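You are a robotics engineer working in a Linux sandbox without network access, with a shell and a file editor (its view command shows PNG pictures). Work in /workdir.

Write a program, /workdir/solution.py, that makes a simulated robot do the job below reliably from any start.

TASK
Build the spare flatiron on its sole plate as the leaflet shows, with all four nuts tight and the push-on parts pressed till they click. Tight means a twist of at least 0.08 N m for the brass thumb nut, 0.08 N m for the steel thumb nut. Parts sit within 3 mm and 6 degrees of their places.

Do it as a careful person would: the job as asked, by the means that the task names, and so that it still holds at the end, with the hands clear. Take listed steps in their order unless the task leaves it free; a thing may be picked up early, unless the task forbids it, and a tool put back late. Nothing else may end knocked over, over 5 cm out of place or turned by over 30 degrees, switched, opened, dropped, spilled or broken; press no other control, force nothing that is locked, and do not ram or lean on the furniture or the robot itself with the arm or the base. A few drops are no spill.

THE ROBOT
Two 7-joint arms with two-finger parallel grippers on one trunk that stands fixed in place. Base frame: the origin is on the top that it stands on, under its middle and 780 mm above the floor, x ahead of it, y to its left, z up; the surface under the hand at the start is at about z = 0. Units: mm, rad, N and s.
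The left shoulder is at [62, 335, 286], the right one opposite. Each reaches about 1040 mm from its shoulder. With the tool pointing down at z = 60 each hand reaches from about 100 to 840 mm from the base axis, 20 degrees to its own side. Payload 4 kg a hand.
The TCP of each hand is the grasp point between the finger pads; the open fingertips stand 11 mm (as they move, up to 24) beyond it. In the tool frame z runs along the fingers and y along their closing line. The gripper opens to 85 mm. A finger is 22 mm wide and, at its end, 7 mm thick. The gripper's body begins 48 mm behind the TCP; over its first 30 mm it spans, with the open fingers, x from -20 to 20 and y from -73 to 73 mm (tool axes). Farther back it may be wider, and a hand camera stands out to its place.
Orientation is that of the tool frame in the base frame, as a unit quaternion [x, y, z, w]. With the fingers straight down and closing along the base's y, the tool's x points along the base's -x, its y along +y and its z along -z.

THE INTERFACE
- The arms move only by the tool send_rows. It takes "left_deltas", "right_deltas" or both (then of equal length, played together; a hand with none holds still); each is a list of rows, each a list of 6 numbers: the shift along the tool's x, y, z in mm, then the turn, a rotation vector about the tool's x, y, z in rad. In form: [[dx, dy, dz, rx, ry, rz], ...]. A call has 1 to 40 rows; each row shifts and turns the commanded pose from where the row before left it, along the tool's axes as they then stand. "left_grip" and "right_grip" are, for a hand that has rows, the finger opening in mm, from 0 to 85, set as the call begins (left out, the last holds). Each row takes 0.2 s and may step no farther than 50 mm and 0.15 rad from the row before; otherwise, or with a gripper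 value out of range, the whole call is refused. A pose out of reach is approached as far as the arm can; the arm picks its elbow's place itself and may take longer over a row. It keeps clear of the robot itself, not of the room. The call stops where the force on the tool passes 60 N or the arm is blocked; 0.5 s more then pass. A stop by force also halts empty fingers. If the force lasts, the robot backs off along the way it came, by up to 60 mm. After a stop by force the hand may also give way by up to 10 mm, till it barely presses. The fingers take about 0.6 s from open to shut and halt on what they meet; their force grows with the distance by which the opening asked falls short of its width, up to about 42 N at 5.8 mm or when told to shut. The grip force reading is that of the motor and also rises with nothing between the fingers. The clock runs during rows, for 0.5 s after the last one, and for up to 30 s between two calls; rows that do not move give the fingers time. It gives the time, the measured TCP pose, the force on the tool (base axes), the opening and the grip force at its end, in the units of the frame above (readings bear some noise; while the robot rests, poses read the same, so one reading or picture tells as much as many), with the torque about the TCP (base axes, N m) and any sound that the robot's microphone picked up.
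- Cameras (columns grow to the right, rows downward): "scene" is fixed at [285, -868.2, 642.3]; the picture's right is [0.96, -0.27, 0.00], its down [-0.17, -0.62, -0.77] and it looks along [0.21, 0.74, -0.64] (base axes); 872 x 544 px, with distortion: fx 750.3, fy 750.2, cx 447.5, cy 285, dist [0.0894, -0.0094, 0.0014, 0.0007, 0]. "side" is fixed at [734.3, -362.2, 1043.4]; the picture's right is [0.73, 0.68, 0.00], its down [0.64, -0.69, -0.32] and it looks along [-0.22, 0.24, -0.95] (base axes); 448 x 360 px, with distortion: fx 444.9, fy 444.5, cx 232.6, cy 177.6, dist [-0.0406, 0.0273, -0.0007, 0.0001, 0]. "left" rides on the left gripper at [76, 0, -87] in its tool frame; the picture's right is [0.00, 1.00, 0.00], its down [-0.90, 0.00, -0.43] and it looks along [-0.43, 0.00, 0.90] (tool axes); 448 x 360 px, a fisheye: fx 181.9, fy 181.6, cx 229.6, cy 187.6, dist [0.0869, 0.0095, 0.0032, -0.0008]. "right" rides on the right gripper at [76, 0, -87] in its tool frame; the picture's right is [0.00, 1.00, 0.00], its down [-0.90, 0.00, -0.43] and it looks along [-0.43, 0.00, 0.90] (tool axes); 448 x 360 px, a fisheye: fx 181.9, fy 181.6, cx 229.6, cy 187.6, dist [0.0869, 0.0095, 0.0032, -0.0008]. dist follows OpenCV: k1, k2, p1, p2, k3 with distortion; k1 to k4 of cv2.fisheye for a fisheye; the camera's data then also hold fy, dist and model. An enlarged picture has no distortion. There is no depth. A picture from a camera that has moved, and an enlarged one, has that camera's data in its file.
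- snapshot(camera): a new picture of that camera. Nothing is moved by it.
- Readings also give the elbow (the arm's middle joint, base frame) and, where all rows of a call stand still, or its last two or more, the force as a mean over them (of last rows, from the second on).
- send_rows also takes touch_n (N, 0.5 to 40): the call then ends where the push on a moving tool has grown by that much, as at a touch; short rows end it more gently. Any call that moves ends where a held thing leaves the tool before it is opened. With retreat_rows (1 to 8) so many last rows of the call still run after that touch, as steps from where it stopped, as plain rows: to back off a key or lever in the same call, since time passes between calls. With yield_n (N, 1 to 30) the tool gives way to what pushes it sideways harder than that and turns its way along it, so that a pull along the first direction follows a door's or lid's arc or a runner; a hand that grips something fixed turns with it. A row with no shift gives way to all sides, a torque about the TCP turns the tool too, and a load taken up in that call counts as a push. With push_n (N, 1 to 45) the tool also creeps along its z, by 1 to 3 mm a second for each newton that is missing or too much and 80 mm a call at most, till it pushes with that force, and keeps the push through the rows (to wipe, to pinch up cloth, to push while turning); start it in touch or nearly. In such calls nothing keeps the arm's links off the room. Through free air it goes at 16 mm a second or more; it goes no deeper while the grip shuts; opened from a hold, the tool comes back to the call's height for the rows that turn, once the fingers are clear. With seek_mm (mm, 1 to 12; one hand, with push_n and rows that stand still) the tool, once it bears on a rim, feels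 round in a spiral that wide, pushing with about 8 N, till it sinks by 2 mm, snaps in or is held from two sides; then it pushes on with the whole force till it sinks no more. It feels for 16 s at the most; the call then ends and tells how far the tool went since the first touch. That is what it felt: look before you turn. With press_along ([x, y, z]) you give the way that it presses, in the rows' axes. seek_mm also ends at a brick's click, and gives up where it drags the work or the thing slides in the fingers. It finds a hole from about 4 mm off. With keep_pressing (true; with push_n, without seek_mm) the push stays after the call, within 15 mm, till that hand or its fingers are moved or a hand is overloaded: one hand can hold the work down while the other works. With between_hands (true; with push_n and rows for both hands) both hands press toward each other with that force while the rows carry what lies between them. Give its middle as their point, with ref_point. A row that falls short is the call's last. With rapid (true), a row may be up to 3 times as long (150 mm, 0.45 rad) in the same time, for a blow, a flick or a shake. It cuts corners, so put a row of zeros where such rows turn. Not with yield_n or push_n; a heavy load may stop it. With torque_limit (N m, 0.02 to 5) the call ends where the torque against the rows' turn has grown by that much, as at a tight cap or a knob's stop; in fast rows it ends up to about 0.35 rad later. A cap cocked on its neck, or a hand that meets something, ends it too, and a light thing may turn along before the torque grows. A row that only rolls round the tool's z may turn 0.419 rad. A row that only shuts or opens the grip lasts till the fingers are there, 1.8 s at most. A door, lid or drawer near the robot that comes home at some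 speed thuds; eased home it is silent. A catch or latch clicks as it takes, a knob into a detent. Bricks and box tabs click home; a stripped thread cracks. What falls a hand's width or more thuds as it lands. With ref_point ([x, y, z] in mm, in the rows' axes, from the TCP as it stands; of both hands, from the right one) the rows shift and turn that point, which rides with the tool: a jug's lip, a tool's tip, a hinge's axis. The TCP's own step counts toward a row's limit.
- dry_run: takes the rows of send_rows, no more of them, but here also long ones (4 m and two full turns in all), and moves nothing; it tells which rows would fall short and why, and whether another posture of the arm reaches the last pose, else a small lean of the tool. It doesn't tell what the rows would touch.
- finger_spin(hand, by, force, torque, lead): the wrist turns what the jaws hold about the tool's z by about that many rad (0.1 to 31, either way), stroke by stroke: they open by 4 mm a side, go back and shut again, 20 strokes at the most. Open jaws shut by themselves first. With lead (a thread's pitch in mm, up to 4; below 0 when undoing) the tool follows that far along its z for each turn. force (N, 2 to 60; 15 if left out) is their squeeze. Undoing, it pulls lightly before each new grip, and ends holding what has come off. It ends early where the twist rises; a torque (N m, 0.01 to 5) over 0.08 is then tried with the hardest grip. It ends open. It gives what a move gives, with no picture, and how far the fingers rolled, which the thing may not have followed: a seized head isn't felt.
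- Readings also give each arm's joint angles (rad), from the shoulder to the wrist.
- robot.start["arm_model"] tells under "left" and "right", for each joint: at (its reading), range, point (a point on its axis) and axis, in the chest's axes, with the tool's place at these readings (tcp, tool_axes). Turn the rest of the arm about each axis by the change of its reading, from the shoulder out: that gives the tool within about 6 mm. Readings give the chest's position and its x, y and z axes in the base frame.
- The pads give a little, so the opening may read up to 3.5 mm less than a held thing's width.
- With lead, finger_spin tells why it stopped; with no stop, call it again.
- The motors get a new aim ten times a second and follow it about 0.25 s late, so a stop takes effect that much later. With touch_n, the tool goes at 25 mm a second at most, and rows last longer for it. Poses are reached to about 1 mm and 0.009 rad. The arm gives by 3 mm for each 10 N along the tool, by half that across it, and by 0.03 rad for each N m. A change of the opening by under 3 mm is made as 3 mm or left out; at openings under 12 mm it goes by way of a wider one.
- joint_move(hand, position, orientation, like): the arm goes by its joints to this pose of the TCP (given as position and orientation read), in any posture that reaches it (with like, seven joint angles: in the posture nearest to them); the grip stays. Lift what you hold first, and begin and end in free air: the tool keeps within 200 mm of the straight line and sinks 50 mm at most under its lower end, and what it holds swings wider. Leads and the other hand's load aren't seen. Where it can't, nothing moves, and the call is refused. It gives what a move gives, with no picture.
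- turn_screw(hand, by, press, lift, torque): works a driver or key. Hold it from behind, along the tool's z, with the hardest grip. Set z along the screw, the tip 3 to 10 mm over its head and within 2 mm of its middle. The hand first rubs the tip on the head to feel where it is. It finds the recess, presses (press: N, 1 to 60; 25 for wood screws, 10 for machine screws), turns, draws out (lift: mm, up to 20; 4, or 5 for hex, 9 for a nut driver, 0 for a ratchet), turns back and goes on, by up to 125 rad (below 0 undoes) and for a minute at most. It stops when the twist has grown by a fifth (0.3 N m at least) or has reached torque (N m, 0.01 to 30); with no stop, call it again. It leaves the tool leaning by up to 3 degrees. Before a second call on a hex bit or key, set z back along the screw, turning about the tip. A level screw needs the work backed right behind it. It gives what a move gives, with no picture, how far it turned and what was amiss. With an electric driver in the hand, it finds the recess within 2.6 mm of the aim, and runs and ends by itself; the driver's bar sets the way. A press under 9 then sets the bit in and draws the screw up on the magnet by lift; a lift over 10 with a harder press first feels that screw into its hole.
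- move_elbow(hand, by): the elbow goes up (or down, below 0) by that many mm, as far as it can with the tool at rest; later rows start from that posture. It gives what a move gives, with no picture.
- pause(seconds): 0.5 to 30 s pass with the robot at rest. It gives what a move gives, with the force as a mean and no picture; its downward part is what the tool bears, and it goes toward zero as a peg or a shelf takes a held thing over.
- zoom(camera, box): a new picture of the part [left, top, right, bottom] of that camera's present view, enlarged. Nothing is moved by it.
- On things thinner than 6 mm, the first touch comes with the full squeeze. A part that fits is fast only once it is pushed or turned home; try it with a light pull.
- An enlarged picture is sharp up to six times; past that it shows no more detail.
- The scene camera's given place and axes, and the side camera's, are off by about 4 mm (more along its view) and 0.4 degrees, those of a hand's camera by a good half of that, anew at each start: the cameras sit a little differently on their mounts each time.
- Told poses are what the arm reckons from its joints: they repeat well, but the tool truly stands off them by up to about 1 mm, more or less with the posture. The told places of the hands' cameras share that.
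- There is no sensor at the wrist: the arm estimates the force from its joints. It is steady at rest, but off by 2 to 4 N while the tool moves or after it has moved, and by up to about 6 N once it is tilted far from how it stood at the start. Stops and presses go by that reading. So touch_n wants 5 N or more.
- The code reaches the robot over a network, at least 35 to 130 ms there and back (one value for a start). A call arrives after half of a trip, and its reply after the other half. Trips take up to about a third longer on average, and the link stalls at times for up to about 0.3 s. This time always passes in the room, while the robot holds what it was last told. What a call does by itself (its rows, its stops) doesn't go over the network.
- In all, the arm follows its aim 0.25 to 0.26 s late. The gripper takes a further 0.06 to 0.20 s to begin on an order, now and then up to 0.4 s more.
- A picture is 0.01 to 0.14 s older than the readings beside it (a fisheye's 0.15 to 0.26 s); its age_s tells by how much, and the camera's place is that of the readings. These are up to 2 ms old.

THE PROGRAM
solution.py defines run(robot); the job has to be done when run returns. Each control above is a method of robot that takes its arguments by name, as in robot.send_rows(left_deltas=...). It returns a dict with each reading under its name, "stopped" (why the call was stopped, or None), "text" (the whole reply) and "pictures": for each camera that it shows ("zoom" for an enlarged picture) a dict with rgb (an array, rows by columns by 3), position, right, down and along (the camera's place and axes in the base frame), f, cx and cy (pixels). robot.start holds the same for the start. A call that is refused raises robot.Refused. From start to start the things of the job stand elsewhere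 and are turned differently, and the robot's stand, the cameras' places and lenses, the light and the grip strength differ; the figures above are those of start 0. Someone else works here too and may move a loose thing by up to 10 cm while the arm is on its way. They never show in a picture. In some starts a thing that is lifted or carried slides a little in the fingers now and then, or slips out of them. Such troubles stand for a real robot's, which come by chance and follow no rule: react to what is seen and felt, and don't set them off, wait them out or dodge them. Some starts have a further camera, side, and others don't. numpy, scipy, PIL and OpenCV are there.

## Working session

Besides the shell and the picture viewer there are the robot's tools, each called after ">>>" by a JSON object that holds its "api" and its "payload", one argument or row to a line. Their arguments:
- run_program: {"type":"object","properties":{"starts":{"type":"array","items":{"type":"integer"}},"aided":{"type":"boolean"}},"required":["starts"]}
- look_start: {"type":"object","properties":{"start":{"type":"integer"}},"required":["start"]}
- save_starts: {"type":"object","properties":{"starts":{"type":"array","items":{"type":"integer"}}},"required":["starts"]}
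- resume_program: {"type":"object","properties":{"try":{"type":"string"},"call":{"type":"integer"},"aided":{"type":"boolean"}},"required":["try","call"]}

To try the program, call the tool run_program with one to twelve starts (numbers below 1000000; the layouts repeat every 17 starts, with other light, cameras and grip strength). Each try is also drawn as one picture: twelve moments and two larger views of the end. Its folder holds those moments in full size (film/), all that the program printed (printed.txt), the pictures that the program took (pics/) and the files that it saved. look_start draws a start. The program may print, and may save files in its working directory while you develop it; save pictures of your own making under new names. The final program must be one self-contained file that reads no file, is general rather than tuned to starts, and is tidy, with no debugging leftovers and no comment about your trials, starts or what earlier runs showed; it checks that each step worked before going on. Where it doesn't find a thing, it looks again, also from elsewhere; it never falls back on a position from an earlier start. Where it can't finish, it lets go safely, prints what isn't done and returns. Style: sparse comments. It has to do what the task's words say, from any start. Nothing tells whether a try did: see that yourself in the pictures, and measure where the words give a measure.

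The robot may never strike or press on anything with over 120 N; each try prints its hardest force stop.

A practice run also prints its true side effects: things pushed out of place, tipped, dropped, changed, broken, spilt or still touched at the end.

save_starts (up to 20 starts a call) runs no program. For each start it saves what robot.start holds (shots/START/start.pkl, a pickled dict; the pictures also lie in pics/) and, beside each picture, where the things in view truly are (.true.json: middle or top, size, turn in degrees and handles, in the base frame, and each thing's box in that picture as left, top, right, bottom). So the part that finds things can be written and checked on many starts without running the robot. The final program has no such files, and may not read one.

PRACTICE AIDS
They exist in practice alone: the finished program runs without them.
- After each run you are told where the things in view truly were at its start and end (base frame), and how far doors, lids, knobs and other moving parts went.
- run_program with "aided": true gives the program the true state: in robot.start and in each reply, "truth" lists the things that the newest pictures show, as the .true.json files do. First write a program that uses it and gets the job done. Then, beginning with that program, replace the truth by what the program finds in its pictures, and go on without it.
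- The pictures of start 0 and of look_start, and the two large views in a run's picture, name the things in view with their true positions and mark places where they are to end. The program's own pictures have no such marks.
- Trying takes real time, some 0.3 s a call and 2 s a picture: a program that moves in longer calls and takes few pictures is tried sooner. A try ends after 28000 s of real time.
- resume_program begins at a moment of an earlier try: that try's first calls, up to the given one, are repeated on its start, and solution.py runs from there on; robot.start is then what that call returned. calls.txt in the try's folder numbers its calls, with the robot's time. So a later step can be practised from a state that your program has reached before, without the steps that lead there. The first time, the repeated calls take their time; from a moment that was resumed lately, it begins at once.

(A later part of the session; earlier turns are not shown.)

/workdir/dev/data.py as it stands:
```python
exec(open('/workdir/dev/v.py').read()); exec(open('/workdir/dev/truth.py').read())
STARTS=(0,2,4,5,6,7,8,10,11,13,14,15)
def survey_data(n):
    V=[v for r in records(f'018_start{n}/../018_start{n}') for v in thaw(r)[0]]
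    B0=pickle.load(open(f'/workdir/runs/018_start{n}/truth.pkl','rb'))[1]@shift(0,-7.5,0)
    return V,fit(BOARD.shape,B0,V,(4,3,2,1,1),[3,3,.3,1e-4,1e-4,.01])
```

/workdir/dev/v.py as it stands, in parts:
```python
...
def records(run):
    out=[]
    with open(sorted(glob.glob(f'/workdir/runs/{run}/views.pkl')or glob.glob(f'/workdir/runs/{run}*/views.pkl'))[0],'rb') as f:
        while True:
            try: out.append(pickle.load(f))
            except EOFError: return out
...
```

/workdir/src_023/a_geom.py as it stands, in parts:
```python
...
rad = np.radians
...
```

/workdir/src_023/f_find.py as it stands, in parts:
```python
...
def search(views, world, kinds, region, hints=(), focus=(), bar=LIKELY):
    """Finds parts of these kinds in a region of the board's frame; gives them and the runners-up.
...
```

```bash
cd /workdir && awk '$1==805' runs/023_start18/trace.txt | sed -E 's/([0-9]\.[0-9]{3})[0-9]+/\1/g'; for s in 18 19 20 22 23 25 26 28 29 30 32 33; do echo "--- $s"; awk '/=====/{p=($0 ~ "===== spindle")} p' runs/023_start$s/log.txt | grep "plan True\|pins\|touch\|press\|snap\|inspect \[\|top \|  held" | grep -v "views #" | sed -E 's/^\[[0-9]+ [0-9]+s\] +//' | awk '/^press/{printf "  p%s %s%s%s%s |", $2,$3,$4" ",$5" ",$6; next} /^held/{h=$0; next} /^touch/{print h} {print}' | cut -c1-230; done
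```

```text
805 1387.7 real 3669 cpu 275 joint_move {'hand': 'left', 'position': [385.053, -58.191, 169.738], 'orientation': [-0.481, 0.833, -0.271, 9.990e-17], 'like': [0.203, 0.715, -0.843, 2.172, 1.927, 0.387, -0.511]} -> None [385.0, -58.1, 169.8] [-0.5, 1.0, 2.4] 85.1 [-0.03, 0.756, -1.267, 2.068, 1.44, 0.642, -0.003] [343.9, 348.1, 596.0] {}
--- 18
plan True right w 12 tool [ 0.21 -0.   -0.98] tips 4.34 merit 5.05 lean 0.0 goal [-0.1   0.18  0.98 -0.48  0.85 -0.21]
pins [ 0.89 -0.03 -0.64] [-0.  0. -0.] 0.32 2
held [ 0.12  0.01 -0.28] [-0.01  0.91 -0.06] 0.75 11.5
touch [-0.67  0.58  1.22] [-1.3 -0.3 -5.2]
  p8 [-0.4-0.8 4.9] [-0.31 |  p16 [0.8 0. 10. |reply send_rows {'right_deltas': '8 rows'} |  | heard: snap
  p24 [-0.3-2. 22.1] [ |inspect [-0.36  0.24  0.24] [0.21 0.28 0.19] 0.9
--- 19
plan True right w 12 tool [ 0.16 -0.14 -0.98] tips 4.24 merit 5.37 lean 0.0 goal [-0.1   0.18  0.98 -0.47  0.86 -0.21]
pins [0.98 0.31 0.1 ] [-0.  0. -0.] 0.23 2
TROUBLE spindle its pins are not where they were
realign pressure plate [0.74, 0.64] 0.92 0.0
plan True right w 12 tool [-0. -0. -1.] tips 7.0 merit 7.24 lean 0.0 goal [-0.96  0.27  0.   -0.   -0.   -1.  ]
pins [1.06 0.85 0.02] [-0.  0.  0.] 0.46 2
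held [-0.36  0.03  0.19] [ 0.01 -1.05 -0.  ] 0.74 12.0
touch [ 0.01 -0.29  1.27] [ 1.7 -1.5  1. ]
  p8 [-0.9-0.9 4.8] [-0.28 |  p16 [-1.-0.7 9.8] [-0.77 |reply send_rows {'right_deltas': '8 rows'} |  | heard: snap
  p24 [-2.8-3.1 20.7] [ |inspect [-0.47 -0.52 -0.48] [-0.08  0.44  0.  ] 0.86
--- 20
plan True right w 12 tool [ 0.17  0.12 -0.98] tips 2.18 merit 5.69 lean 0.0 goal [-0.05  0.2   0.98 -0.25  0.95 -0.21]
pins [ 0.36  0.12 -0.34] [-0.  0. -0.] 0.33 2
held [ 0.1   0.04 -0.08] [0.02 1.15 0.1 ] 0.71 11.6
touch [-0.06  0.11  1.18] [5.6 0.6 0.9]
  p8 [0.10.3 4.6] [-0.31 |  p16 [0.80.3 9.8] [-0.73 |reply send_rows {'right_deltas': '8 rows'} |  | heard: snap
  p24 [-1.1-2.7 22.8] [ |inspect [-0.39  0.15  0.13] [-0.01  0.26  0.21] 0.87
--- 22
plan True right w 12 tool [ 0.03 -0.66 -0.75] tips 4.0 merit 3.8 lean 0.0 goal [ 0.01  0.8   0.61  0.01  0.61 -0.8 ]
pins [-0.06  0.27 -0.98] [-0.  0.  0.] 0.52 2
held [ 0.88 -0.02  0.13] [-0.01  1.97 -0.  ] 0.86 12.2
touch [0.38 0.48 3.03] [0.3 0.9 0. ]
  p8 [0.70.2 4.6] [-0.3 |  p16 [0.40. 9.8] [-0.66 |reply send_rows {'right_deltas': '8 rows'} |  | heard: snap
  p24 [-0.5-0.5 23.6] [ |inspect [ 0.57 -0.73  1.69] [-0.23  0.27 -0.12] 0.91
--- 23
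plan True right w 12 tool [ 0.  0. -1.] tips 7.0 merit 7.24 lean 0.0 goal [-0.24  0.97 -0.    0.   -0.   -1.  ]
pins [0.97 0.52 0.22] [0. 0. 0.] 0.6 2
held [-0.37 -0.01  0.31] [ 0.01 -0.81  0.  ] 0.75 12.0
touch [-0.53 -0.17  1.28] [-1.6 -1.4  0. ]
  p8 [-0.8-1.3 4.9] [-0.3 |  p16 [-0.4-0.8 9.6] [-0.81 |  p24 [-2.5-2.9 21.6] [ |inspect [-0.1  -0.12  0.92] [-0.12  0.29  0.03] 0.87
top [ 0.41  0.04 -0.29]
  p12 [0.20.5 5.6] [-0.45 |  p22 [-0.1-0.1 13.7] [-1.04 |  p32 [-1.4-0.7 24.1] [ |  p40 [-2.9-2.2 37.2] [ |  p47 [-4.1-2.8 44.7] [ |  p53 [-4.3-2.4 52.1] [ |inspect [-0.29 -0.23  1.18] [-0.68  0.32  0.03] 0.89
top [ 0.31  0.65 -0.45]
  p12 [0.0.4 6.7] [-0.45 |  p22 [0. -0.5 15.2] |  p32 [-1.3-1.1 25.8] [ |  p40 [-1.7-1.8 36.9] [ |  p47 [-1.4-1.8 45. ] |  p53 [0.6 -2. 50.6] |inspect [-0.26 -0.24  1.73] [-0.71  0.24  0.02] 0.89
--- 25
plan True right w 12 tool [-0.25  0.74 -0.63] tips 3.61 merit 3.7 lean 0.01 goal [ 0.19 -0.75 -0.63 -0.16  0.61 -0.78]
pins [0.03 0.16 0.45] [-0.  0. -0.] 0.8 2
held [-0.23  0.02 -0.17] [ 0.05 -3.01 -0.04] 0.76 11.6
touch [0.47 0.55 0.68] [-0.7 -0.2  0.7]
  p8 [0.30.4 4.5] [-0.28 |  p16 [-1.3-0.1 10.7] [-0.66 |reply send_rows {'right_deltas': '7 rows'} |  | heard: snap
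  p24 [-0.9-2. 21.2] [ |inspect [ 0.25 -0.63 -0.53] [-0.27 -0.42 -0.03] 0.74
--- 26
plan True left w 12 tool [ 0.3  -0.55 -0.78] tips 1.1 merit 2.18 lean 0.0 goal [-0.45 -0.44 -0.78  0.56  0.54 -0.63]
pins [0.38 0.49 0.55] [-0.  0.  0.] 0.79 2
held [ 0.22 -0.1   1.71] [-0.02  1.14  0.02] 0.62 11.9
touch [ 0.36 -0.28  1.39] [-0.6  1.6  3. ]
  p8 [-0.8-0.5 5.3] [-0.27 |  p16 [-0.80. 10.5] [-0.73 |  p24 [-2.10.1 20.1] [ |inspect [0.25 0.79 0.65] [-0.73  0.72  0.06] 0.79
top [ 0.3  -0.53  0.14]
  p12 [0. -0.1 5.6] |  p22 [-0.9-0.3 13.5] [-1. |  p32 [-0.7-1. 22.7] [ |  p40 [-2.31.3 35.4] [ |  p47 [-2.42.5 44.4] [ |  p53 [-3.2.7 52.2] [ |inspect [0.11 0.51 0.52] [-1.1   0.71  0.03] 0.69
top [ 0.43 -0.35  0.37]
  p12 [-0.4-0.5 4.8] [-0.42 |  p22 [-0.52.4 11.3] [-1.08 |  p32 [-0.71.6 21.7] [ |  p40 [-2.44. 34.4] [ |  p47 [-3.4.1 44.9] [ |  p53 [-3.24.3 51.1] [ |inspect [0.5  0.75 0.55] [-0.61  0.54  0.01] 0.81
--- 28
plan True right w 12 tool [-0.21 -0.01 -0.98] tips 4.24 merit 5.37 lean 0.0 goal [-0.1   0.18  0.98 -0.48  0.85 -0.21]
pins [ 0.99 -0.41 -0.1 ] [-0.  0. -0.] 0.3 2
held [ 0.1   0.   -0.02] [-0.02  1.25 -0.07] 0.74 11.5
touch [-0.43  0.73  0.78] [-2.3 -0.1  1.2]
  p8 [0.20.9 3.6] [-0.31 |  p16 [-0.4-0.2 9.1] [-0.76 |reply send_rows {'right_deltas': '8 rows'} |  | heard: snap
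  p24 [-1.2-2.5 21.7] [ |inspect [-0.52  0.63 -0.09] [0.28 0.29 0.03] 0.9
--- 29
plan True right w 12 tool [-0.19  0.09 -0.98] tips 4.24 merit 5.37 lean 0.0 goal [-0.1   0.18  0.98 -0.48  0.85 -0.21]
pins [ 0.4  -0.61 -0.21] [-0.  0. -0.] 0.81 2
held [-0.05  0.03 -0.4 ] [-0.    0.44 -0.01] 0.77 11.6
touch [-0.33  0.64  0.36] [-0.2  2.1  2.1]
  p8 [-0.4-0.7 4.6] [-0.29 |  p16 [0.3 -0.4 8.9] |reply send_rows {'right_deltas': '8 rows'} |  | heard: snap
  p24 [0.7 -0.6 20.6] |inspect [ 0.35 -0.05  0.24] [ 0.32 -0.81 -0.09] 0.69
--- 30
realign pressure plate [0.85, 0.74] 1.34 0.0
plan True right w 12 tool [ 0.21 -0.   -0.98] tips 4.34 merit 5.05 lean 0.0 goal [-0.1   0.18  0.98 -0.48  0.85 -0.21]
pins [ 1.13 -0.47  0.14] [-0.  0. -0.] 0.33 2
held [-0.03 -0.02 -0.31] [-0.01  0.99 -0.06] 0.74 12.0
touch [-0.27  0.88  0.63] [-0.7  1.7  2.7]
  p8 [-0.4-0.2 4.1] [-0.31 |  p16 [0.40.1 9.7] [-0.81 |  p24 [0.5 -1.2 22.8] |inspect [-0.25  0.25  2.02] [-0.19  0.11  0.16] 0.81
top [ 0.63  0.25 -0.83]
  p12 [0.30.4 5.6] [-0.45 |  p22 [0.3 0.2 13.4] |  p32 [-0.10.3 24.6] [ |  p40 [-1.8-0.7 37.6] [ |  p47 [-2.2-1. 44.9] [ |  p53 [-2.7-0.7 51.3] [ |inspect [-1.01  0.58  2.03] [0.25 0.45 0.09] 0.89
top [-0.01 -0.08 -0.94]
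  p12 [-0.40.2 6.2] [-0.45 |  p22 [-0.40. 14.2] [-1.08 |  p32 [-1.10.8 25. ] |  p40 [-2.8-0.3 36.3] [ |  p47 [-2.7-0.6 45.1] [ |  p53 [-2.0. 52.9] [ |inspect [-0.63  0.61  1.88] [0.46 0.4  0.24] 0.79
--- 32
plan True right w 12 tool [-0.21  0.   -0.98] tips 4.24 merit 5.37 lean 0.01 goal [-0.05  0.2   0.98 -0.24  0.95 -0.21]
pins [ 0.69 -0.04 -0.21] [-0.  0. -0.] 0.47 2
held [-0.01 -0.01 -0.1 ] [-0.02  1.3  -0.08] 0.74 11.7
touch [-0.4   0.53  1.49] [-1.7 -5.   2.2]
  p8 [0.31.2 6. ] |  p16 [0.7 0.6 10.4] |reply send_rows {'right_deltas': '7 rows'} |  | heard: snap
  p24 [0.1 -1.5 21.9] |inspect [-0.78  0.38 -0.32] [0.19 0.35 0.07] 0.89
--- 33
plan True right w 12 tool [ 0.02  0.21 -0.98] tips 4.34 merit 5.05 lean 0.01 goal [-0.1   0.18  0.98 -0.48  0.85 -0.21]
pins [-0.1   0.13 -0.51] [-0.  0. -0.] 0.4 2
held [ 0.06  0.   -0.04] [-0.01  1.33 -0.05] 0.74 11.8
touch [0.43 0.09 1.51] [ 0.7 -1.7  3.8]
  p8 [0.3 -0.1 4.1] |  p16 [0.90.3 8.9] [-0.73 |reply send_rows {'right_deltas': '8 rows'} |  | heard: snap
  p24 [1. -0.7 21.8] |inspect [0.11 0.21 0.63] [0.27 0.4  0.01] 0.78
```

```bash
cd /workdir && export OMP_NUM_THREADS=1 OPENBLAS_NUM_THREADS=1; cat > /tmp/sp.py <<'E'
exec(open('/workdir/dev/data.py').read())
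for s in (18,19,20,22,23,25,26,28,29,30,32,33):
    R=records(f'023_start{s}'); print('---',s); last=None
    for i,r in enumerate(R):
        if r['tag'] in('inspect spindle','pins spindle','inspect knob','inspect block','pins knob'):
            t={u['name'].split()[-1]:u for u in r['truth']}
            th,sp,kn,spc=t['thermostat'],t['spindle'],t.get('knob'),t.get('spacer')
            pin=np.array(th['centre'])-8*np.array([np.cos(rad(th['yaw'])),np.sin(rad(th['yaw'])),0])
            print(i,r['tag'],'thermo',th['centre'],th['yaw'],th['tilt'],'| sp-pin',(np.array(sp['centre'])-pin).round(2) if 'pins spindle'!=r['tag'] else '',sp['yaw'],sp['tilt'],'| spacer',spc['centre'],spc['tilt'],'| knob',kn['centre'][2])
    if s==18: print(sp)
E
python3 /tmp/sp.py
```

```text
--- 18
38 pins spindle thermo [485.0, -18.0, 44.0] 45.0 8 | sp-pin  -50.0 1 | spacer [479.0, -25.0, 31.0] 0 | knob 15.0
40 inspect spindle thermo [485.0, -19.0, 44.0] 45.0 0 | sp-pin [-0.34  0.66 17.  ] -50.0 0 | spacer [479.0, -25.0, 31.0] 0 | knob 15.0
79 pins knob thermo [485.0, -19.0, 44.0] 45.0 1 | sp-pin [ 0.66  0.66 17.  ] -50.0 1 | spacer [479.0, -25.0, 31.0] 0 | knob 94.0
81 inspect knob thermo [485.0, -19.0, 44.0] 45.0 0 | sp-pin [-0.34 -0.34 17.  ] -50.0 0 | spacer [479.0, -25.0, 31.0] 0 | knob 75.0
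{'name': 'yellow spindle', 'centre': [479.0, -25.0, 61.0], 'size': [12.0, 12.0, 30.0], 'yaw': -50.0, 'tilt': 0, 'foot_top_z': [46.0, 76.0]}
--- 19
47 pins spindle thermo [448.0, 17.0, 44.0] 44.0 11 | sp-pin  -72.0 0 | spacer [443.0, 10.0, 31.0] 0 | knob 15.0
53 pins spindle thermo [448.0, 17.0, 44.0] 44.0 11 | sp-pin  35.0 0 | spacer [443.0, 10.0, 31.0] 0 | knob 15.0
55 inspect spindle thermo [448.0, 16.0, 44.0] 44.0 0 | sp-pin [-0.25  0.56 17.  ] 35.0 0 | spacer [443.0, 10.0, 31.0] 0 | knob 15.0
93 pins knob thermo [448.0, 16.0, 44.0] 43.0 0 | sp-pin [-0.15 -0.54 17.  ] 35.0 0 | spacer [443.0, 9.0, 31.0] 0 | knob 94.0
95 inspect knob thermo [448.0, 15.0, 44.0] 43.0 0 | sp-pin [ 0.85  0.46 17.  ] 35.0 0 | spacer [443.0, 10.0, 31.0] 0 | knob 76.0
96 inspect knob thermo [449.0, 16.0, 44.0] 43.0 0 | sp-pin [-0.15 -0.54 17.  ] 35.0 0 | spacer [443.0, 10.0, 31.0] 0 | knob 75.0
--- 20
36 pins spindle thermo [485.0, -20.0, 44.0] 44.0 6 | sp-pin  -87.0 1 | spacer [477.0, -25.0, 31.0] 0 | knob 15.0
38 inspect spindle thermo [484.0, -20.0, 44.0] 44.0 0 | sp-pin [ 0.75  0.56 17.  ] -87.0 0 | spacer [478.0, -25.0, 31.0] 0 | knob 15.0
83 pins knob thermo [484.0, -20.0, 44.0] 44.0 0 | sp-pin [ 0.75 -0.44 17.  ] -87.0 0 | spacer [478.0, -25.0, 31.0] 0 | knob 94.0
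85 inspect knob thermo [484.0, -20.0, 44.0] 44.0 0 | sp-pin [ 0.75 -0.44 17.  ] -87.0 0 | spacer [478.0, -25.0, 31.0] 0 | knob 76.0
86 inspect knob thermo [484.0, -20.0, 44.0] 44.0 0 | sp-pin [ 0.75  0.56 17.  ] -86.0 0 | spacer [478.0, -25.0, 31.0] 0 | knob 75.0
--- 22
40 pins spindle thermo [484.0, -19.0, 44.0] 44.0 9 | sp-pin  -83.0 1 | spacer [478.0, -25.0, 31.0] 0 | knob 15.0
42 inspect spindle thermo [484.0, -20.0, 44.0] 45.0 0 | sp-pin [-0.34 -0.34 17.  ] -83.0 0 | spacer [478.0, -25.0, 31.0] 0 | knob 15.0
83 pins knob thermo [484.0, -20.0, 44.0] 45.0 0 | sp-pin [-0.34 -0.34 17.  ] -83.0 0 | spacer [478.0, -25.0, 31.0] 0 | knob 95.0
85 inspect knob thermo [484.0, -20.0, 44.0] 45.0 0 | sp-pin [-0.34 -0.34 17.  ] -83.0 0 | spacer [478.0, -25.0, 31.0] 0 | knob 76.0
86 inspect knob thermo [484.0, -20.0, 44.0] 46.0 0 | sp-pin [ 0.56  0.75 17.  ] -82.0 0 | spacer [478.0, -25.0, 31.0] 0 | knob 75.0
--- 23
44 pins spindle thermo [484.0, -19.0, 44.0] 44.0 6 | sp-pin  134.0 0 | spacer [478.0, -25.0, 31.0] 0 | knob 15.0
46 inspect spindle thermo [484.0, -19.0, 44.0] 45.0 0 | sp-pin [ 0.66 -0.34 18.  ] 133.0 0 | spacer [478.0, -25.0, 31.0] 0 | knob 15.0
47 inspect spindle thermo [484.0, -19.0, 44.0] 45.0 1 | sp-pin [-0.34 -0.34 18.  ] 136.0 1 | spacer [478.0, -25.0, 31.0] 0 | knob 15.0
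48 inspect spindle thermo [484.0, -19.0, 44.0] 45.0 1 | sp-pin [-0.34 -0.34 18.  ] 136.0 1 | spacer [478.0, -25.0, 31.0] 0 | knob 15.0
92 pins knob thermo [484.0, -19.0, 44.0] 45.0 1 | sp-pin [ 0.66 -0.34 18.  ] 134.0 1 | spacer [478.0, -25.0, 31.0] 0 | knob 96.0
94 inspect knob thermo [484.0, -19.0, 44.0] 45.0 0 | sp-pin [ 0.66 -0.34 18.  ] 134.0 0 | spacer [478.0, -25.0, 31.0] 0 | knob 78.0
95 inspect knob thermo [485.0, -19.0, 44.0] 45.0 0 | sp-pin [-0.34 -0.34 17.  ] 134.0 0 | spacer [478.0, -25.0, 31.0] 0 | knob 75.0
--- 25
42 pins spindle thermo [449.0, 17.0, 44.0] 44.0 1 | sp-pin  -42.0 0 | spacer [443.0, 11.0, 31.0] 0 | knob 15.0
44 inspect spindle thermo [449.0, 16.0, 44.0] 45.0 0 | sp-pin [-0.34  0.66 17.  ] -42.0 0 | spacer [443.0, 11.0, 31.0] 0 | knob 15.0
79 pins knob thermo [449.0, 17.0, 44.0] 45.0 0 | sp-pin [ 0.66 -0.34 17.  ] -42.0 0 | spacer [443.0, 11.0, 31.0] 0 | knob 95.0
81 inspect knob thermo [448.0, 17.0, 44.0] 45.0 0 | sp-pin [ 0.66 -0.34 17.  ] -42.0 0 | spacer [443.0, 12.0, 31.0] 0 | knob 75.0
--- 26
36 pins spindle thermo [483.0, -20.0, 44.0] 44.0 0 | sp-pin  83.0 1 | spacer [478.0, -25.0, 31.0] 0 | knob 15.0
38 inspect spindle thermo [484.0, -19.0, 44.0] 44.0 0 | sp-pin [-0.25  0.56 18.  ] 82.0 0 | spacer [478.0, -25.0, 31.0] 0 | knob 15.0
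39 inspect spindle thermo [484.0, -19.0, 44.0] 44.0 0 | sp-pin [-0.25  0.56 18.  ] 83.0 0 | spacer [478.0, -25.0, 31.0] 0 | knob 15.0
40 inspect spindle thermo [484.0, -19.0, 44.0] 44.0 1 | sp-pin [-0.25  0.56 18.  ] 82.0 1 | spacer [478.0, -25.0, 31.0] 0 | knob 15.0
77 pins knob thermo [484.0, -19.0, 44.0] 44.0 0 | sp-pin [-0.25 -0.44 18.  ] 82.0 0 | spacer [478.0, -25.0, 31.0] 0 | knob 94.0
79 inspect knob thermo [484.0, -19.0, 44.0] 44.0 0 | sp-pin [-0.25 -0.44 18.  ] 83.0 0 | spacer [478.0, -25.0, 31.0] 0 | knob 78.0
80 inspect knob thermo [484.0, -19.0, 44.0] 44.0 0 | sp-pin [-0.25 -0.44 17.  ] 83.0 0 | spacer [478.0, -25.0, 31.0] 0 | knob 76.0
--- 28
38 pins spindle thermo [484.0, -19.0, 44.0] 44.0 9 | sp-pin  -49.0 0 | spacer [478.0, -25.0, 31.0] 0 | knob 12.0
40 inspect spindle thermo [484.0, -19.0, 44.0] 45.0 0 | sp-pin [ 0.66 -0.34 17.  ] -49.0 0 | spacer [478.0, -25.0, 31.0] 0 | knob 12.0
78 pins knob thermo [484.0, -20.0, 44.0] 45.0 0 | sp-pin [ 0.66  0.66 17.  ] -49.0 0 | spacer [478.0, -25.0, 31.0] 0 | knob 95.0
80 inspect knob thermo [484.0, -20.0, 44.0] 45.0 0 | sp-pin [-0.34  0.66 17.  ] -49.0 0 | spacer [478.0, -25.0, 31.0] 0 | knob 75.0
--- 29
35 pins spindle thermo [448.0, 16.0, 44.0] 44.0 1 | sp-pin  -48.0 0 | spacer [443.0, 10.0, 31.0] 0 | knob 15.0
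37 inspect spindle thermo [449.0, 15.0, 44.0] 45.0 0 | sp-pin [-0.34  0.66 17.  ] -47.0 0 | spacer [443.0, 10.0, 31.0] 0 | knob 15.0
72 pins knob thermo [449.0, 15.0, 44.0] 45.0 0 | sp-pin [-0.34  0.66 17.  ] -47.0 0 | spacer [443.0, 10.0, 31.0] 0 | knob 96.0
74 inspect knob thermo [448.0, 15.0, 44.0] 45.0 0 | sp-pin [ 0.66  0.66 17.  ] -47.0 0 | spacer [443.0, 10.0, 31.0] 0 | knob 75.0
--- 30
42 pins spindle thermo [484.0, -19.0, 44.0] 45.0 8 | sp-pin  32.0 0 | spacer [478.0, -25.0, 31.0] 0 | knob 15.0
44 inspect spindle thermo [484.0, -20.0, 44.0] 45.0 0 | sp-pin [ 0.66  0.66 18.  ] 32.0 0 | spacer [478.0, -25.0, 31.0] 0 | knob 15.0
45 inspect spindle thermo [484.0, -20.0, 44.0] 45.0 0 | sp-pin [-0.34  0.66 18.  ] 33.0 0 | spacer [478.0, -25.0, 31.0] 0 | knob 15.0
46 inspect spindle thermo [484.0, -20.0, 44.0] 45.0 0 | sp-pin [ 0.66  0.66 18.  ] 33.0 0 | spacer [478.0, -25.0, 31.0] 0 | knob 15.0
84 pins knob thermo [484.0, -19.0, 44.0] 44.0 0 | sp-pin [ 0.75 -0.44 18.  ] 32.0 0 | spacer [478.0, -25.0, 31.0] 0 | knob 94.0
86 inspect knob thermo [484.0, -19.0, 44.0] 44.0 0 | sp-pin [ 0.75 -0.44 18.  ] 32.0 0 | spacer [478.0, -25.0, 31.0] 0 | knob 76.0
--- 32
42 pins spindle thermo [484.0, -20.0, 44.0] 44.0 4 | sp-pin  -65.0 0 | spacer [478.0, -25.0, 31.0] 0 | knob 15.0
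44 inspect spindle thermo [484.0, -19.0, 44.0] 44.0 0 | sp-pin [-0.25 -0.44 17.  ] -66.0 0 | spacer [478.0, -25.0, 31.0] 0 | knob 15.0
82 pins knob thermo [484.0, -19.0, 44.0] 44.0 0 | sp-pin [-0.25 -0.44 17.  ] -66.0 0 | spacer [478.0, -25.0, 31.0] 0 | knob 94.0
84 inspect knob thermo [484.0, -20.0, 44.0] 44.0 0 | sp-pin [-0.25  0.56 17.  ] -66.0 0 | spacer [478.0, -25.0, 31.0] 0 | knob 76.0
85 inspect knob thermo [484.0, -19.0, 44.0] 44.0 0 | sp-pin [-0.25 -0.44 17.  ] -65.0 0 | spacer [478.0, -24.0, 31.0] 0 | knob 75.0
--- 33
45 pins spindle thermo [483.0, -18.0, 44.0] 44.0 5 | sp-pin  -49.0 0 | spacer [477.0, -26.0, 31.0] 0 | knob 15.0
47 inspect spindle thermo [483.0, -19.0, 44.0] 44.0 0 | sp-pin [ 0.75  0.56 17.  ] -48.0 0 | spacer [478.0, -26.0, 31.0] 0 | knob 15.0
93 pins knob thermo [483.0, -19.0, 44.0] 44.0 1 | sp-pin [ 0.75 -0.44 17.  ] -49.0 1 | spacer [478.0, -26.0, 31.0] 0 | knob 95.0
95 inspect knob thermo [484.0, -20.0, 44.0] 45.0 0 | sp-pin [-0.34  0.66 17.  ] -48.0 0 | spacer [478.0, -26.0, 31.0] 0 | knob 75.0
```

```bash
cd /workdir && cat > dev/snaps.py <<'E'
import re,sys,glob
for d in sorted(sum([glob.glob(f'/workdir/runs/{a}*') for a in sys.argv[1:]],[])):
    try: L=open(d+'/log.txt').read().split('\n')
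    except OSError: continue
    out,step,mode,prev,snap=[], '', 'h', 0, 0
    for l in L:
        if '=====' in l:
            if prev: out.append(f'{step}:NO({mode}{prev:.0f})')
            step=l.split('===== ')[1].split(' real')[0][:5]; mode='h'; prev=0
        if '] top ' in l: mode='T'; prev=0
        if 'heard: snap' in l: snap=l.count('snap')
        m=re.search(r'press \d+ \[\s*(\S+)\s+(\S+)\s+(\S+?)\s*\]',l)
        if m:
            f=float(m.group(3))
            if snap: out.append(f'{step}:{mode}{prev:.0f}-{f:.0f}'+'x2'*(snap>1)); prev=snap=0
            else: prev=f
        elif snap and 'heard' not in l: out.append(f'{step}:touch'); prev=snap=0
    print(d.split('/')[-1],*out)
E
python3 dev/snaps.py 023 022 020; awk '/=====/{p=($0 ~ "===== knob")} p' runs/023_start23/log.txt | grep -v "views #" | cut -c1-150
```

```text
020_start0 spind:h10-21 fuse:h12-19 knob:T13-24 handl:h9-21 bulb:h9-20 sleev:h11-21 cap:h8-20
020_start10 spind:h10-20 fuse:h11-18 knob:h10-21 handl:h10-22 bulb:h9-20 sleev:h11-22
020_start14
020_start2 spind:h9-22 fuse:T15-26 knob:T26-37 handl:T26-38
020_start4 spind:h9-21 fuse:h12-18 knob:T25-38 handl:T26-36 bulb:T24-33 sleev:T15-27 cap:h3-8
020_start5 spind:h11-23 fuse:h11-19 knob:T12-24 handl:h9-22 bulb:NO(h22) sleev:NO(T53)
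022_start1 spind:h9-22 fuse:NO(h20)
022_start10
022_start12
022_start14
022_start16
022_start2
022_start3
022_start5
022_start6
022_start7 spind:h9-20 fuse:T16-27 knob:T25-37 handl:h10-23 bulb:T24-32 sleev:h11-22 cap:h3-9
022_start8
022_start9
023_start18 spind:h10-22 fuse:h9-16 knob:h9-21 handl:h10-21 bulb:h9-20 sleev:h11-22 cap:T21-32
023_start19 spind:h10-21 fuse:h10-19 knob:T26-38 handl:T14-24 bulb:h10-19 sleev:h11-23 cap:h9-21
023_start20 spind:h10-23 fuse:h11-16 knob:T26-38 handl:h10-22 bulb:h10-19 sleev:h12-21 cap:h9-19
023_start22 spind:h10-24 fuse:T15-26 knob:T26-38 handl:T26-37 bulb:T23-31 sleev:h11-20 cap:h9-20
023_start23 spind:NO(T51) fuse:h9-22 knob:T13-23x2 handl:T28-38 bulb:h10-20 sleev:h12-22 cap:h3-9
023_start25 spind:h11-21 fuse:h10-18 knob:h10-23 handl:h10-25 bulb:T24-32 sleev:h10-21 cap:h10-19
023_start26 spind:NO(T51) fuse:h11-15 knob:T14-24 handl:T28-37 bulb:T23-32 sleev:h10-23 cap:h10-21
023_start28 spind:h9-22 fuse:h11-20 knob:h10-20 handl:T14-25 bulb:T22-32 sleev:h10-22 cap:h8-19
023_start29 spind:h9-21 fuse:h12-17 knob:h9-22 handl:T14-24 bulb:T22-32 sleev:h11-18 cap:h10-21
023_start30 spind:NO(T53) fuse:h11-15 knob:h11-19 handl:T14-26 bulb:T23-32 sleev:h10-22 cap:T11-21
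023_start32 spind:h10-22 fuse:h11-15 knob:T24-37 handl:h11-21 bulb:T23-32 sleev:T15-27 cap:h9-21
023_start33 spind:h9-22 fuse:T15-26 knob:h9-21 handl:h10-22 bulb:T23-31 sleev:h5-10 cap:h9-19
[1183 2059s] ===== knob real 5319 cpu 267
[1192 2069s] close 2  knob:78/t180 | leads cpu 271
[1192 2069s]   end knob -0.9 0.01
[1192 2069s]   end knob -0.95 0.06
[1198 2078s] measure knob [ 0.09 -0.88 -0.41] [-0.  0. -0.] [np.float64(0.84)] 0.0
[1198 2078s] plan True right w 36 tool [-0. -0. -1.] tips 2.0 merit 5.74 lean 0.0 goal [ 0.7   0.72  0.    0.   -0.   -1.  ]
[1203 2084s] grip 35.5 40.1 [-3.2 -1.5  0.5] [ 0.55 -0.36  0.03]
[1203 2084s] sight [array([ 0., 51., -0.]), array([ -0., -51.,  -0.])] [1. 1.] 38.11 18
[1209 2091s] pins [ 0.8  -0.22  0.9 ] [ 0.  0. -0.] 0.85 2
[1212 2093s]   held [ 0.28  0.05 -0.3 ] [ 0.03 -1.03  0.  ] 0.74 35.5
[1212 2093s]   held [ 0.79  0.02 -0.96] [ 0.03 -0.52  0.01] 0.77 35.5
[1214 2096s] touch [-0.15 -0.46  0.8 ] [-2.7 -2.8  1.3]
[1215 2098s]   press 8 [-1.1 -0.6  4.4] [-0.3  -0.22 -2.64] [ 0.2  0.  -0.3] 35.5
[1216 2099s]   press 16 [-1.3 -1.2  9.4] [-0.86 -0.61 -6.47] [ 0.1  0.1 -0.5] 35.5
[1217 2101s]   press 24 [-2.3 -1.8 20.3] [ -1.92  -1.41 -14.47] [ 1.1  0.2 -1. ] 35.5
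[1226 2109s] inspect [ 0.42 -0.19  0.89] [-0.79  0.15  0.11] 0.8
[1230 2115s] top [0.96 0.43 0.16]
[1231 2117s]   press 12 [1.3 1.1 4.7] [-0.45 -0.33 -3.96] [-1.  -0.7 -0.2] 0.0
[1232 2119s]   press 22 [ 0.3 -0.6 13.2] [-0.94 -0.66 -9.67] [-0.1 -0.5 -0.7] 0.0
[1233 2121s]    reply send_rows {'right_deltas': '8 rows'} |  | heard: snap, snap
[1233 2121s]   press 32 [-1.1 -2.  23.4] [ -1.81  -1.4  -17.67] [-0.3 -0.4 -3. ] 0.0
[1241 2128s] inspect [ 0.39  0.39 -0.48] [ 0.43 -0.44 -0.05] 0.83
```

```bash
cd /workdir && sec(){ awk -v a="$2" '/=====/{p=($0 ~ "===== " a)} p' runs/023_start$1/log.txt | grep "press\|top\|snap\|touch" | cut -c1-130; }; sec 23 spindle; echo; sec 26 spindle; echo; sec 29 spindle; sec 22 spindle; sec 25 spindle; echo bulb; sec 26 bulb; sec 33 bulb; echo sleeve; sec 32 sleeve; grep -n "spindle" runs/023_start23/printed.txt | head -3
```

```text
[630 1145s] touch [-0.53 -0.17  1.28] [-1.6 -1.4  0. ]
[631 1147s]   press 8 [-0.8 -1.3  4.9] [-0.3  -0.22 -2.64] [ 0.3  0.1 -0.2] 12.0
[632 1148s]   press 16 [-0.4 -0.8  9.6] [-0.81 -0.68 -6.3 ] [ 0.2 -0.1 -0.3] 12.0
[633 1151s]   press 24 [-2.5 -2.9 21.6] [ -1.75  -1.43 -14.22] [ 0.5  0.1 -0.8] 12.0
[646 1165s] top [ 0.41  0.04 -0.29]
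[647 1166s]   press 12 [0.2 0.5 5.6] [-0.45 -0.33 -3.96] [ 0.4  0.2 -0.4] 0.0
[648 1168s]   press 22 [-0.1 -0.1 13.7] [-1.04 -0.71 -9.37] [ 1.   0.3 -0.7] 0.0
[649 1170s]   press 32 [-1.4 -0.7 24.1] [ -1.95  -1.39 -17.37] [ 1.3  1.5 -1.5] 0.0
[650 1172s]   press 40 [-2.9 -2.2 37.2] [ -3.03  -2.13 -25.37] [ 1.8  1.8 -1.5] 0.0
[651 1174s]   press 47 [-4.1 -2.8 44.7] [ -3.98  -2.84 -30.76] [ 1.8  2.  -1.7] 0.0
[652 1176s]   press 53 [-4.3 -2.4 52.1] [ -4.99  -3.55 -35.33] [ 2.   2.1 -1.8] 0.0
[664 1190s] top [ 0.31  0.65 -0.45]
[665 1191s]   press 12 [0.  0.4 6.7] [-0.45 -0.33 -3.96] [-0.3 -0.5 -0.5] 0.0
[666 1193s]   press 22 [ 0.  -0.5 15.2] [-1.02 -0.7  -9.01] [ 0.7  0.2 -1.1] 0.0
[667 1196s]   press 32 [-1.3 -1.1 25.8] [ -1.92  -1.42 -17.01] [ 1.8  0.8 -1.5] 0.0
[668 1198s]   press 40 [-1.7 -1.8 36.9] [ -2.96  -2.19 -24.82] [ 2.3  1.5 -1.5] 0.0
[669 1200s]   press 47 [-1.4 -1.8 45. ] [ -3.79  -2.87 -30.37] [ 4.1  1.7 -1.8] 0.0
[670 1201s]   press 53 [ 0.6 -2.  50.6] [ -4.46  -3.45 -34.77] [ 5.9  2.1 -1.7] 0.0

[569 1053s] touch [ 0.36 -0.28  1.39] [-0.6  1.6  3. ]
[570 1055s]   press 8 [-0.8 -0.5  5.3] [-0.27  0.25 -2.64] [-0.3  0.1 -0.2] 11.9
[571 1056s]   press 16 [-0.8  0.  10.5] [-0.73  0.53 -6.17] [-0.4  0.1 -0.5] 11.9
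[572 1058s]   press 24 [-2.1  0.1 20.1] [ -1.58   1.22 -13.46] [-0.2 -0.2 -1.3] 11.9
[585 1073s] top [ 0.3  -0.53  0.14]
[586 1075s]   press 12 [ 0.  -0.1  5.6] [-0.42  0.36 -3.96] [-0.1  0.5 -0.3] 0.0
[587 1076s]   press 22 [-0.9 -0.3 13.5] [-1.    0.84 -9.37] [ 0.9 -0.2 -0.7] 0.0
[588 1079s]   press 32 [-0.7 -1.  22.7] [ -1.96   1.52 -17.37] [ 1.7 -1.6 -1.3] 0.0
[589 1081s]   press 40 [-2.3  1.3 35.4] [ -2.9    2.13 -25.37] [ 2.8 -1.3 -1.5] 0.0
[590 1083s]   press 47 [-2.4  2.5 44.4] [ -3.86   2.86 -31.75] [ 3.3 -1.6 -1.5] 0.0
[591 1085s]   press 53 [-3.   2.7 52.2] [ -4.65   3.59 -36.48] [ 3.5 -1.8 -1.5] 0.0
[603 1098s] top [ 0.43 -0.35  0.37]
[604 1099s]   press 12 [-0.4 -0.5  4.8] [-0.42  0.36 -3.96] [-0.3 -0.2 -0.4] 0.0
[605 1101s]   press 22 [-0.5  2.4 11.3] [-1.08  0.81 -9.64] [ 0.8 -0.6 -0.8] 0.0
[606 1103s]   press 32 [-0.7  1.6 21.7] [ -1.99   1.82 -17.64] [ 2.3 -1.5 -1.3] 0.0
[607 1106s]   press 40 [-2.4  4.  34.4] [ -2.93   2.74 -25.64] [ 2.6 -2.  -1.4] 0.0
[608 1108s]   press 47 [-3.   4.1 44.9] [ -3.96   3.85 -32.57] [ 3.5 -2.4 -1.6] 0.0
[609 1109s]   press 53 [-3.2  4.3 51.1] [ -4.79   4.74 -37.02] [ 3.9 -2.7 -1.6] 0.0

[557 990s] touch [-0.33  0.64  0.36] [-0.2  2.1  2.1]
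[558 991s]   press 8 [-0.4 -0.7  4.6] [-0.29 -0.23 -2.64] [ 0.2 -0.3 -0.1] 11.6
[559 993s]   press 16 [ 0.3 -0.4  8.9] [-0.74 -0.65 -6.4 ] [-0.1 -0.2 -0.4] 11.6
[560 995s]    reply send_rows {'right_deltas': '8 rows'} |  | heard: snap
[560 995s]   press 24 [ 0.7 -0.6 20.6] [ -1.57  -1.41 -14.4 ] [-0.2 -0.6 -1.7] 11.6
[571 1050s] touch [0.38 0.48 3.03] [0.3 0.9 0. ]
[572 1051s]   press 8 [0.7 0.2 4.6] [-0.3  -0.21 -2.64] [-0.1 -0.3 -0.2] 12.2
[573 1053s]   press 16 [0.4 0.  9.8] [-0.66 -0.48 -6.4 ] [ 0.  -0.3 -0.5] 12.2
[574 1055s]    reply send_rows {'right_deltas': '8 rows'} |  | heard: snap
[574 1055s]   press 24 [-0.5 -0.5 23.6] [ -1.51  -1.1  -14.21] [ 0.2 -0.2 -1.8] 12.2
[649 1190s] touch [0.47 0.55 0.68] [-0.7 -0.2  0.7]
[650 1191s]   press 8 [0.3 0.4 4.5] [-0.28 -0.24 -2.64] [-0.4 -0.7 -0.2] 11.6
[651 1193s]   press 16 [-1.3 -0.1 10.7] [-0.66 -0.53 -6.44] [ 0.1 -0.3 -0.5] 11.6
[652 1195s]    reply send_rows {'right_deltas': '7 rows'} |  | heard: snap
[652 1195s]   press 24 [-0.9 -2.  21.2] [ -1.6   -1.19 -13.75] [-0.2 -0.2 -1.6] 11.6
bulb
[1259 2142s] touch [0.2  0.21 2.05] [7.5 2.3 4.2]
[1260 2143s]   press 8 [-0.2  0.8  4.7] [-0.3  -0.21 -2.64] [ 0.1 -0.2 -0.1] 11.9
[1261 2145s]   press 16 [0.4 0.8 9.3] [-0.76 -0.41 -6.37] [-0.2 -0.3 -0.3] 11.9
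[1262 2147s]   press 24 [ 0.8 -0.1 22. ] [ -1.63  -0.96 -14.37] [-0.7  0.  -0.8] 11.9
[1278 2167s] top [ 0.22 -0.18  0.08]
[1279 2168s]   press 12 [-0.4 -0.6  5.2] [-0.44 -0.33 -3.96] [ 0.2  0.3 -0.3] 0.0
[1280 2170s]   press 22 [-0.9  0.4 12.2] [-1.11 -0.87 -9.5 ] [ 0.   0.5 -0.5] 0.0
[1281 2172s]   press 32 [-2.3 -0.3 23. ] [ -2.12  -1.49 -17.5 ] [ 0.1  0.4 -0.9] 0.0
[1282 2174s]    reply send_rows {'right_deltas': '8 rows'} |  | heard: snap
[1282 2174s]   press 40 [-3.4 -0.2 31.5] [ -3.29  -2.2  -25.5 ] [ 0.4  0.6 -2. ] 0.0
[1308 2193s] touch [-0.11  0.43  2.26] [ 2.2 -2.9  4.2]
[1309 2195s]   press 8 [0.1 0.6 4.1] [-0.3  -0.21 -2.64] [ 0.  -0.1 -0.3] 11.8
[1310 2196s]   press 16 [0.9 0.1 8.7] [-0.74 -0.46 -6.57] [-0.4 -0.1 -0.5] 11.8
[1311 2199s]   press 24 [ 0.  -1.9 21.1] [ -1.55  -1.09 -14.57] [-0.1  0.3 -1.1] 11.8
[1327 2219s] top [ 0.97  0.61 -0.06]
[1328 2220s]   press 12 [0.5 0.1 4.7] [-0.44 -0.33 -3.96] [-0.8 -0.5  0. ] 0.0
[1329 2222s]   press 22 [ 0.  -0.3 12. ] [-1.02 -0.8  -9.67] [-0.7 -0.6 -0.2] 0.0
[1330 2224s]   press 32 [-1.5 -1.2 23.2] [ -1.92  -1.51 -17.67] [-0.2 -0.3 -0.9] 0.0
[1331 2226s]    reply send_rows {'right_deltas': '8 rows'} |  | heard: snap
[1331 2226s]   press 40 [-2.4 -1.7 30.6] [ -2.99  -2.33 -25.67] [-0.4 -0.7 -1.9] 0.0
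sleeve
[1559 2637s] touch [ 0.37 -0.07  1.18] [ 1.1 -2.1  2.7]
[1560 2638s]   press 8 [-0.3  0.9  4.1] [-0.3  -0.21 -2.64] [-0.1 -0.1 -0.1] 15.1
[1561 2640s]   press 16 [-0.5 -0.4  9.5] [-0.79 -0.42 -6.57] [-0.1  0.1 -0.2] 15.1
[1562 2642s]   press 24 [-4.  -2.3 25. ] [ -1.76  -1.11 -14.54] [-0.2  0.1 -0.5] 15.1
[1575 2655s] top [ 0.21  0.11 -4.  ]
[1576 2657s]   press 12 [ 0.9 -1.1  6.5] [-0.45 -0.32 -3.96] [-0.2  0.1 -0.2] 0.0
[1577 2658s]   press 22 [ 0.4 -1.1 15.1] [-0.93 -0.86 -9.08] [ 0.1  0.2 -0.4] 0.0
[1578 2661s]    reply send_rows {'right_deltas': '8 rows'} |  | heard: snap
[1578 2661s]   press 32 [-4.5 -3.4 27.3] [ -1.81  -1.63 -17.08] [-0.1  0.  -1.4] 0.0
```

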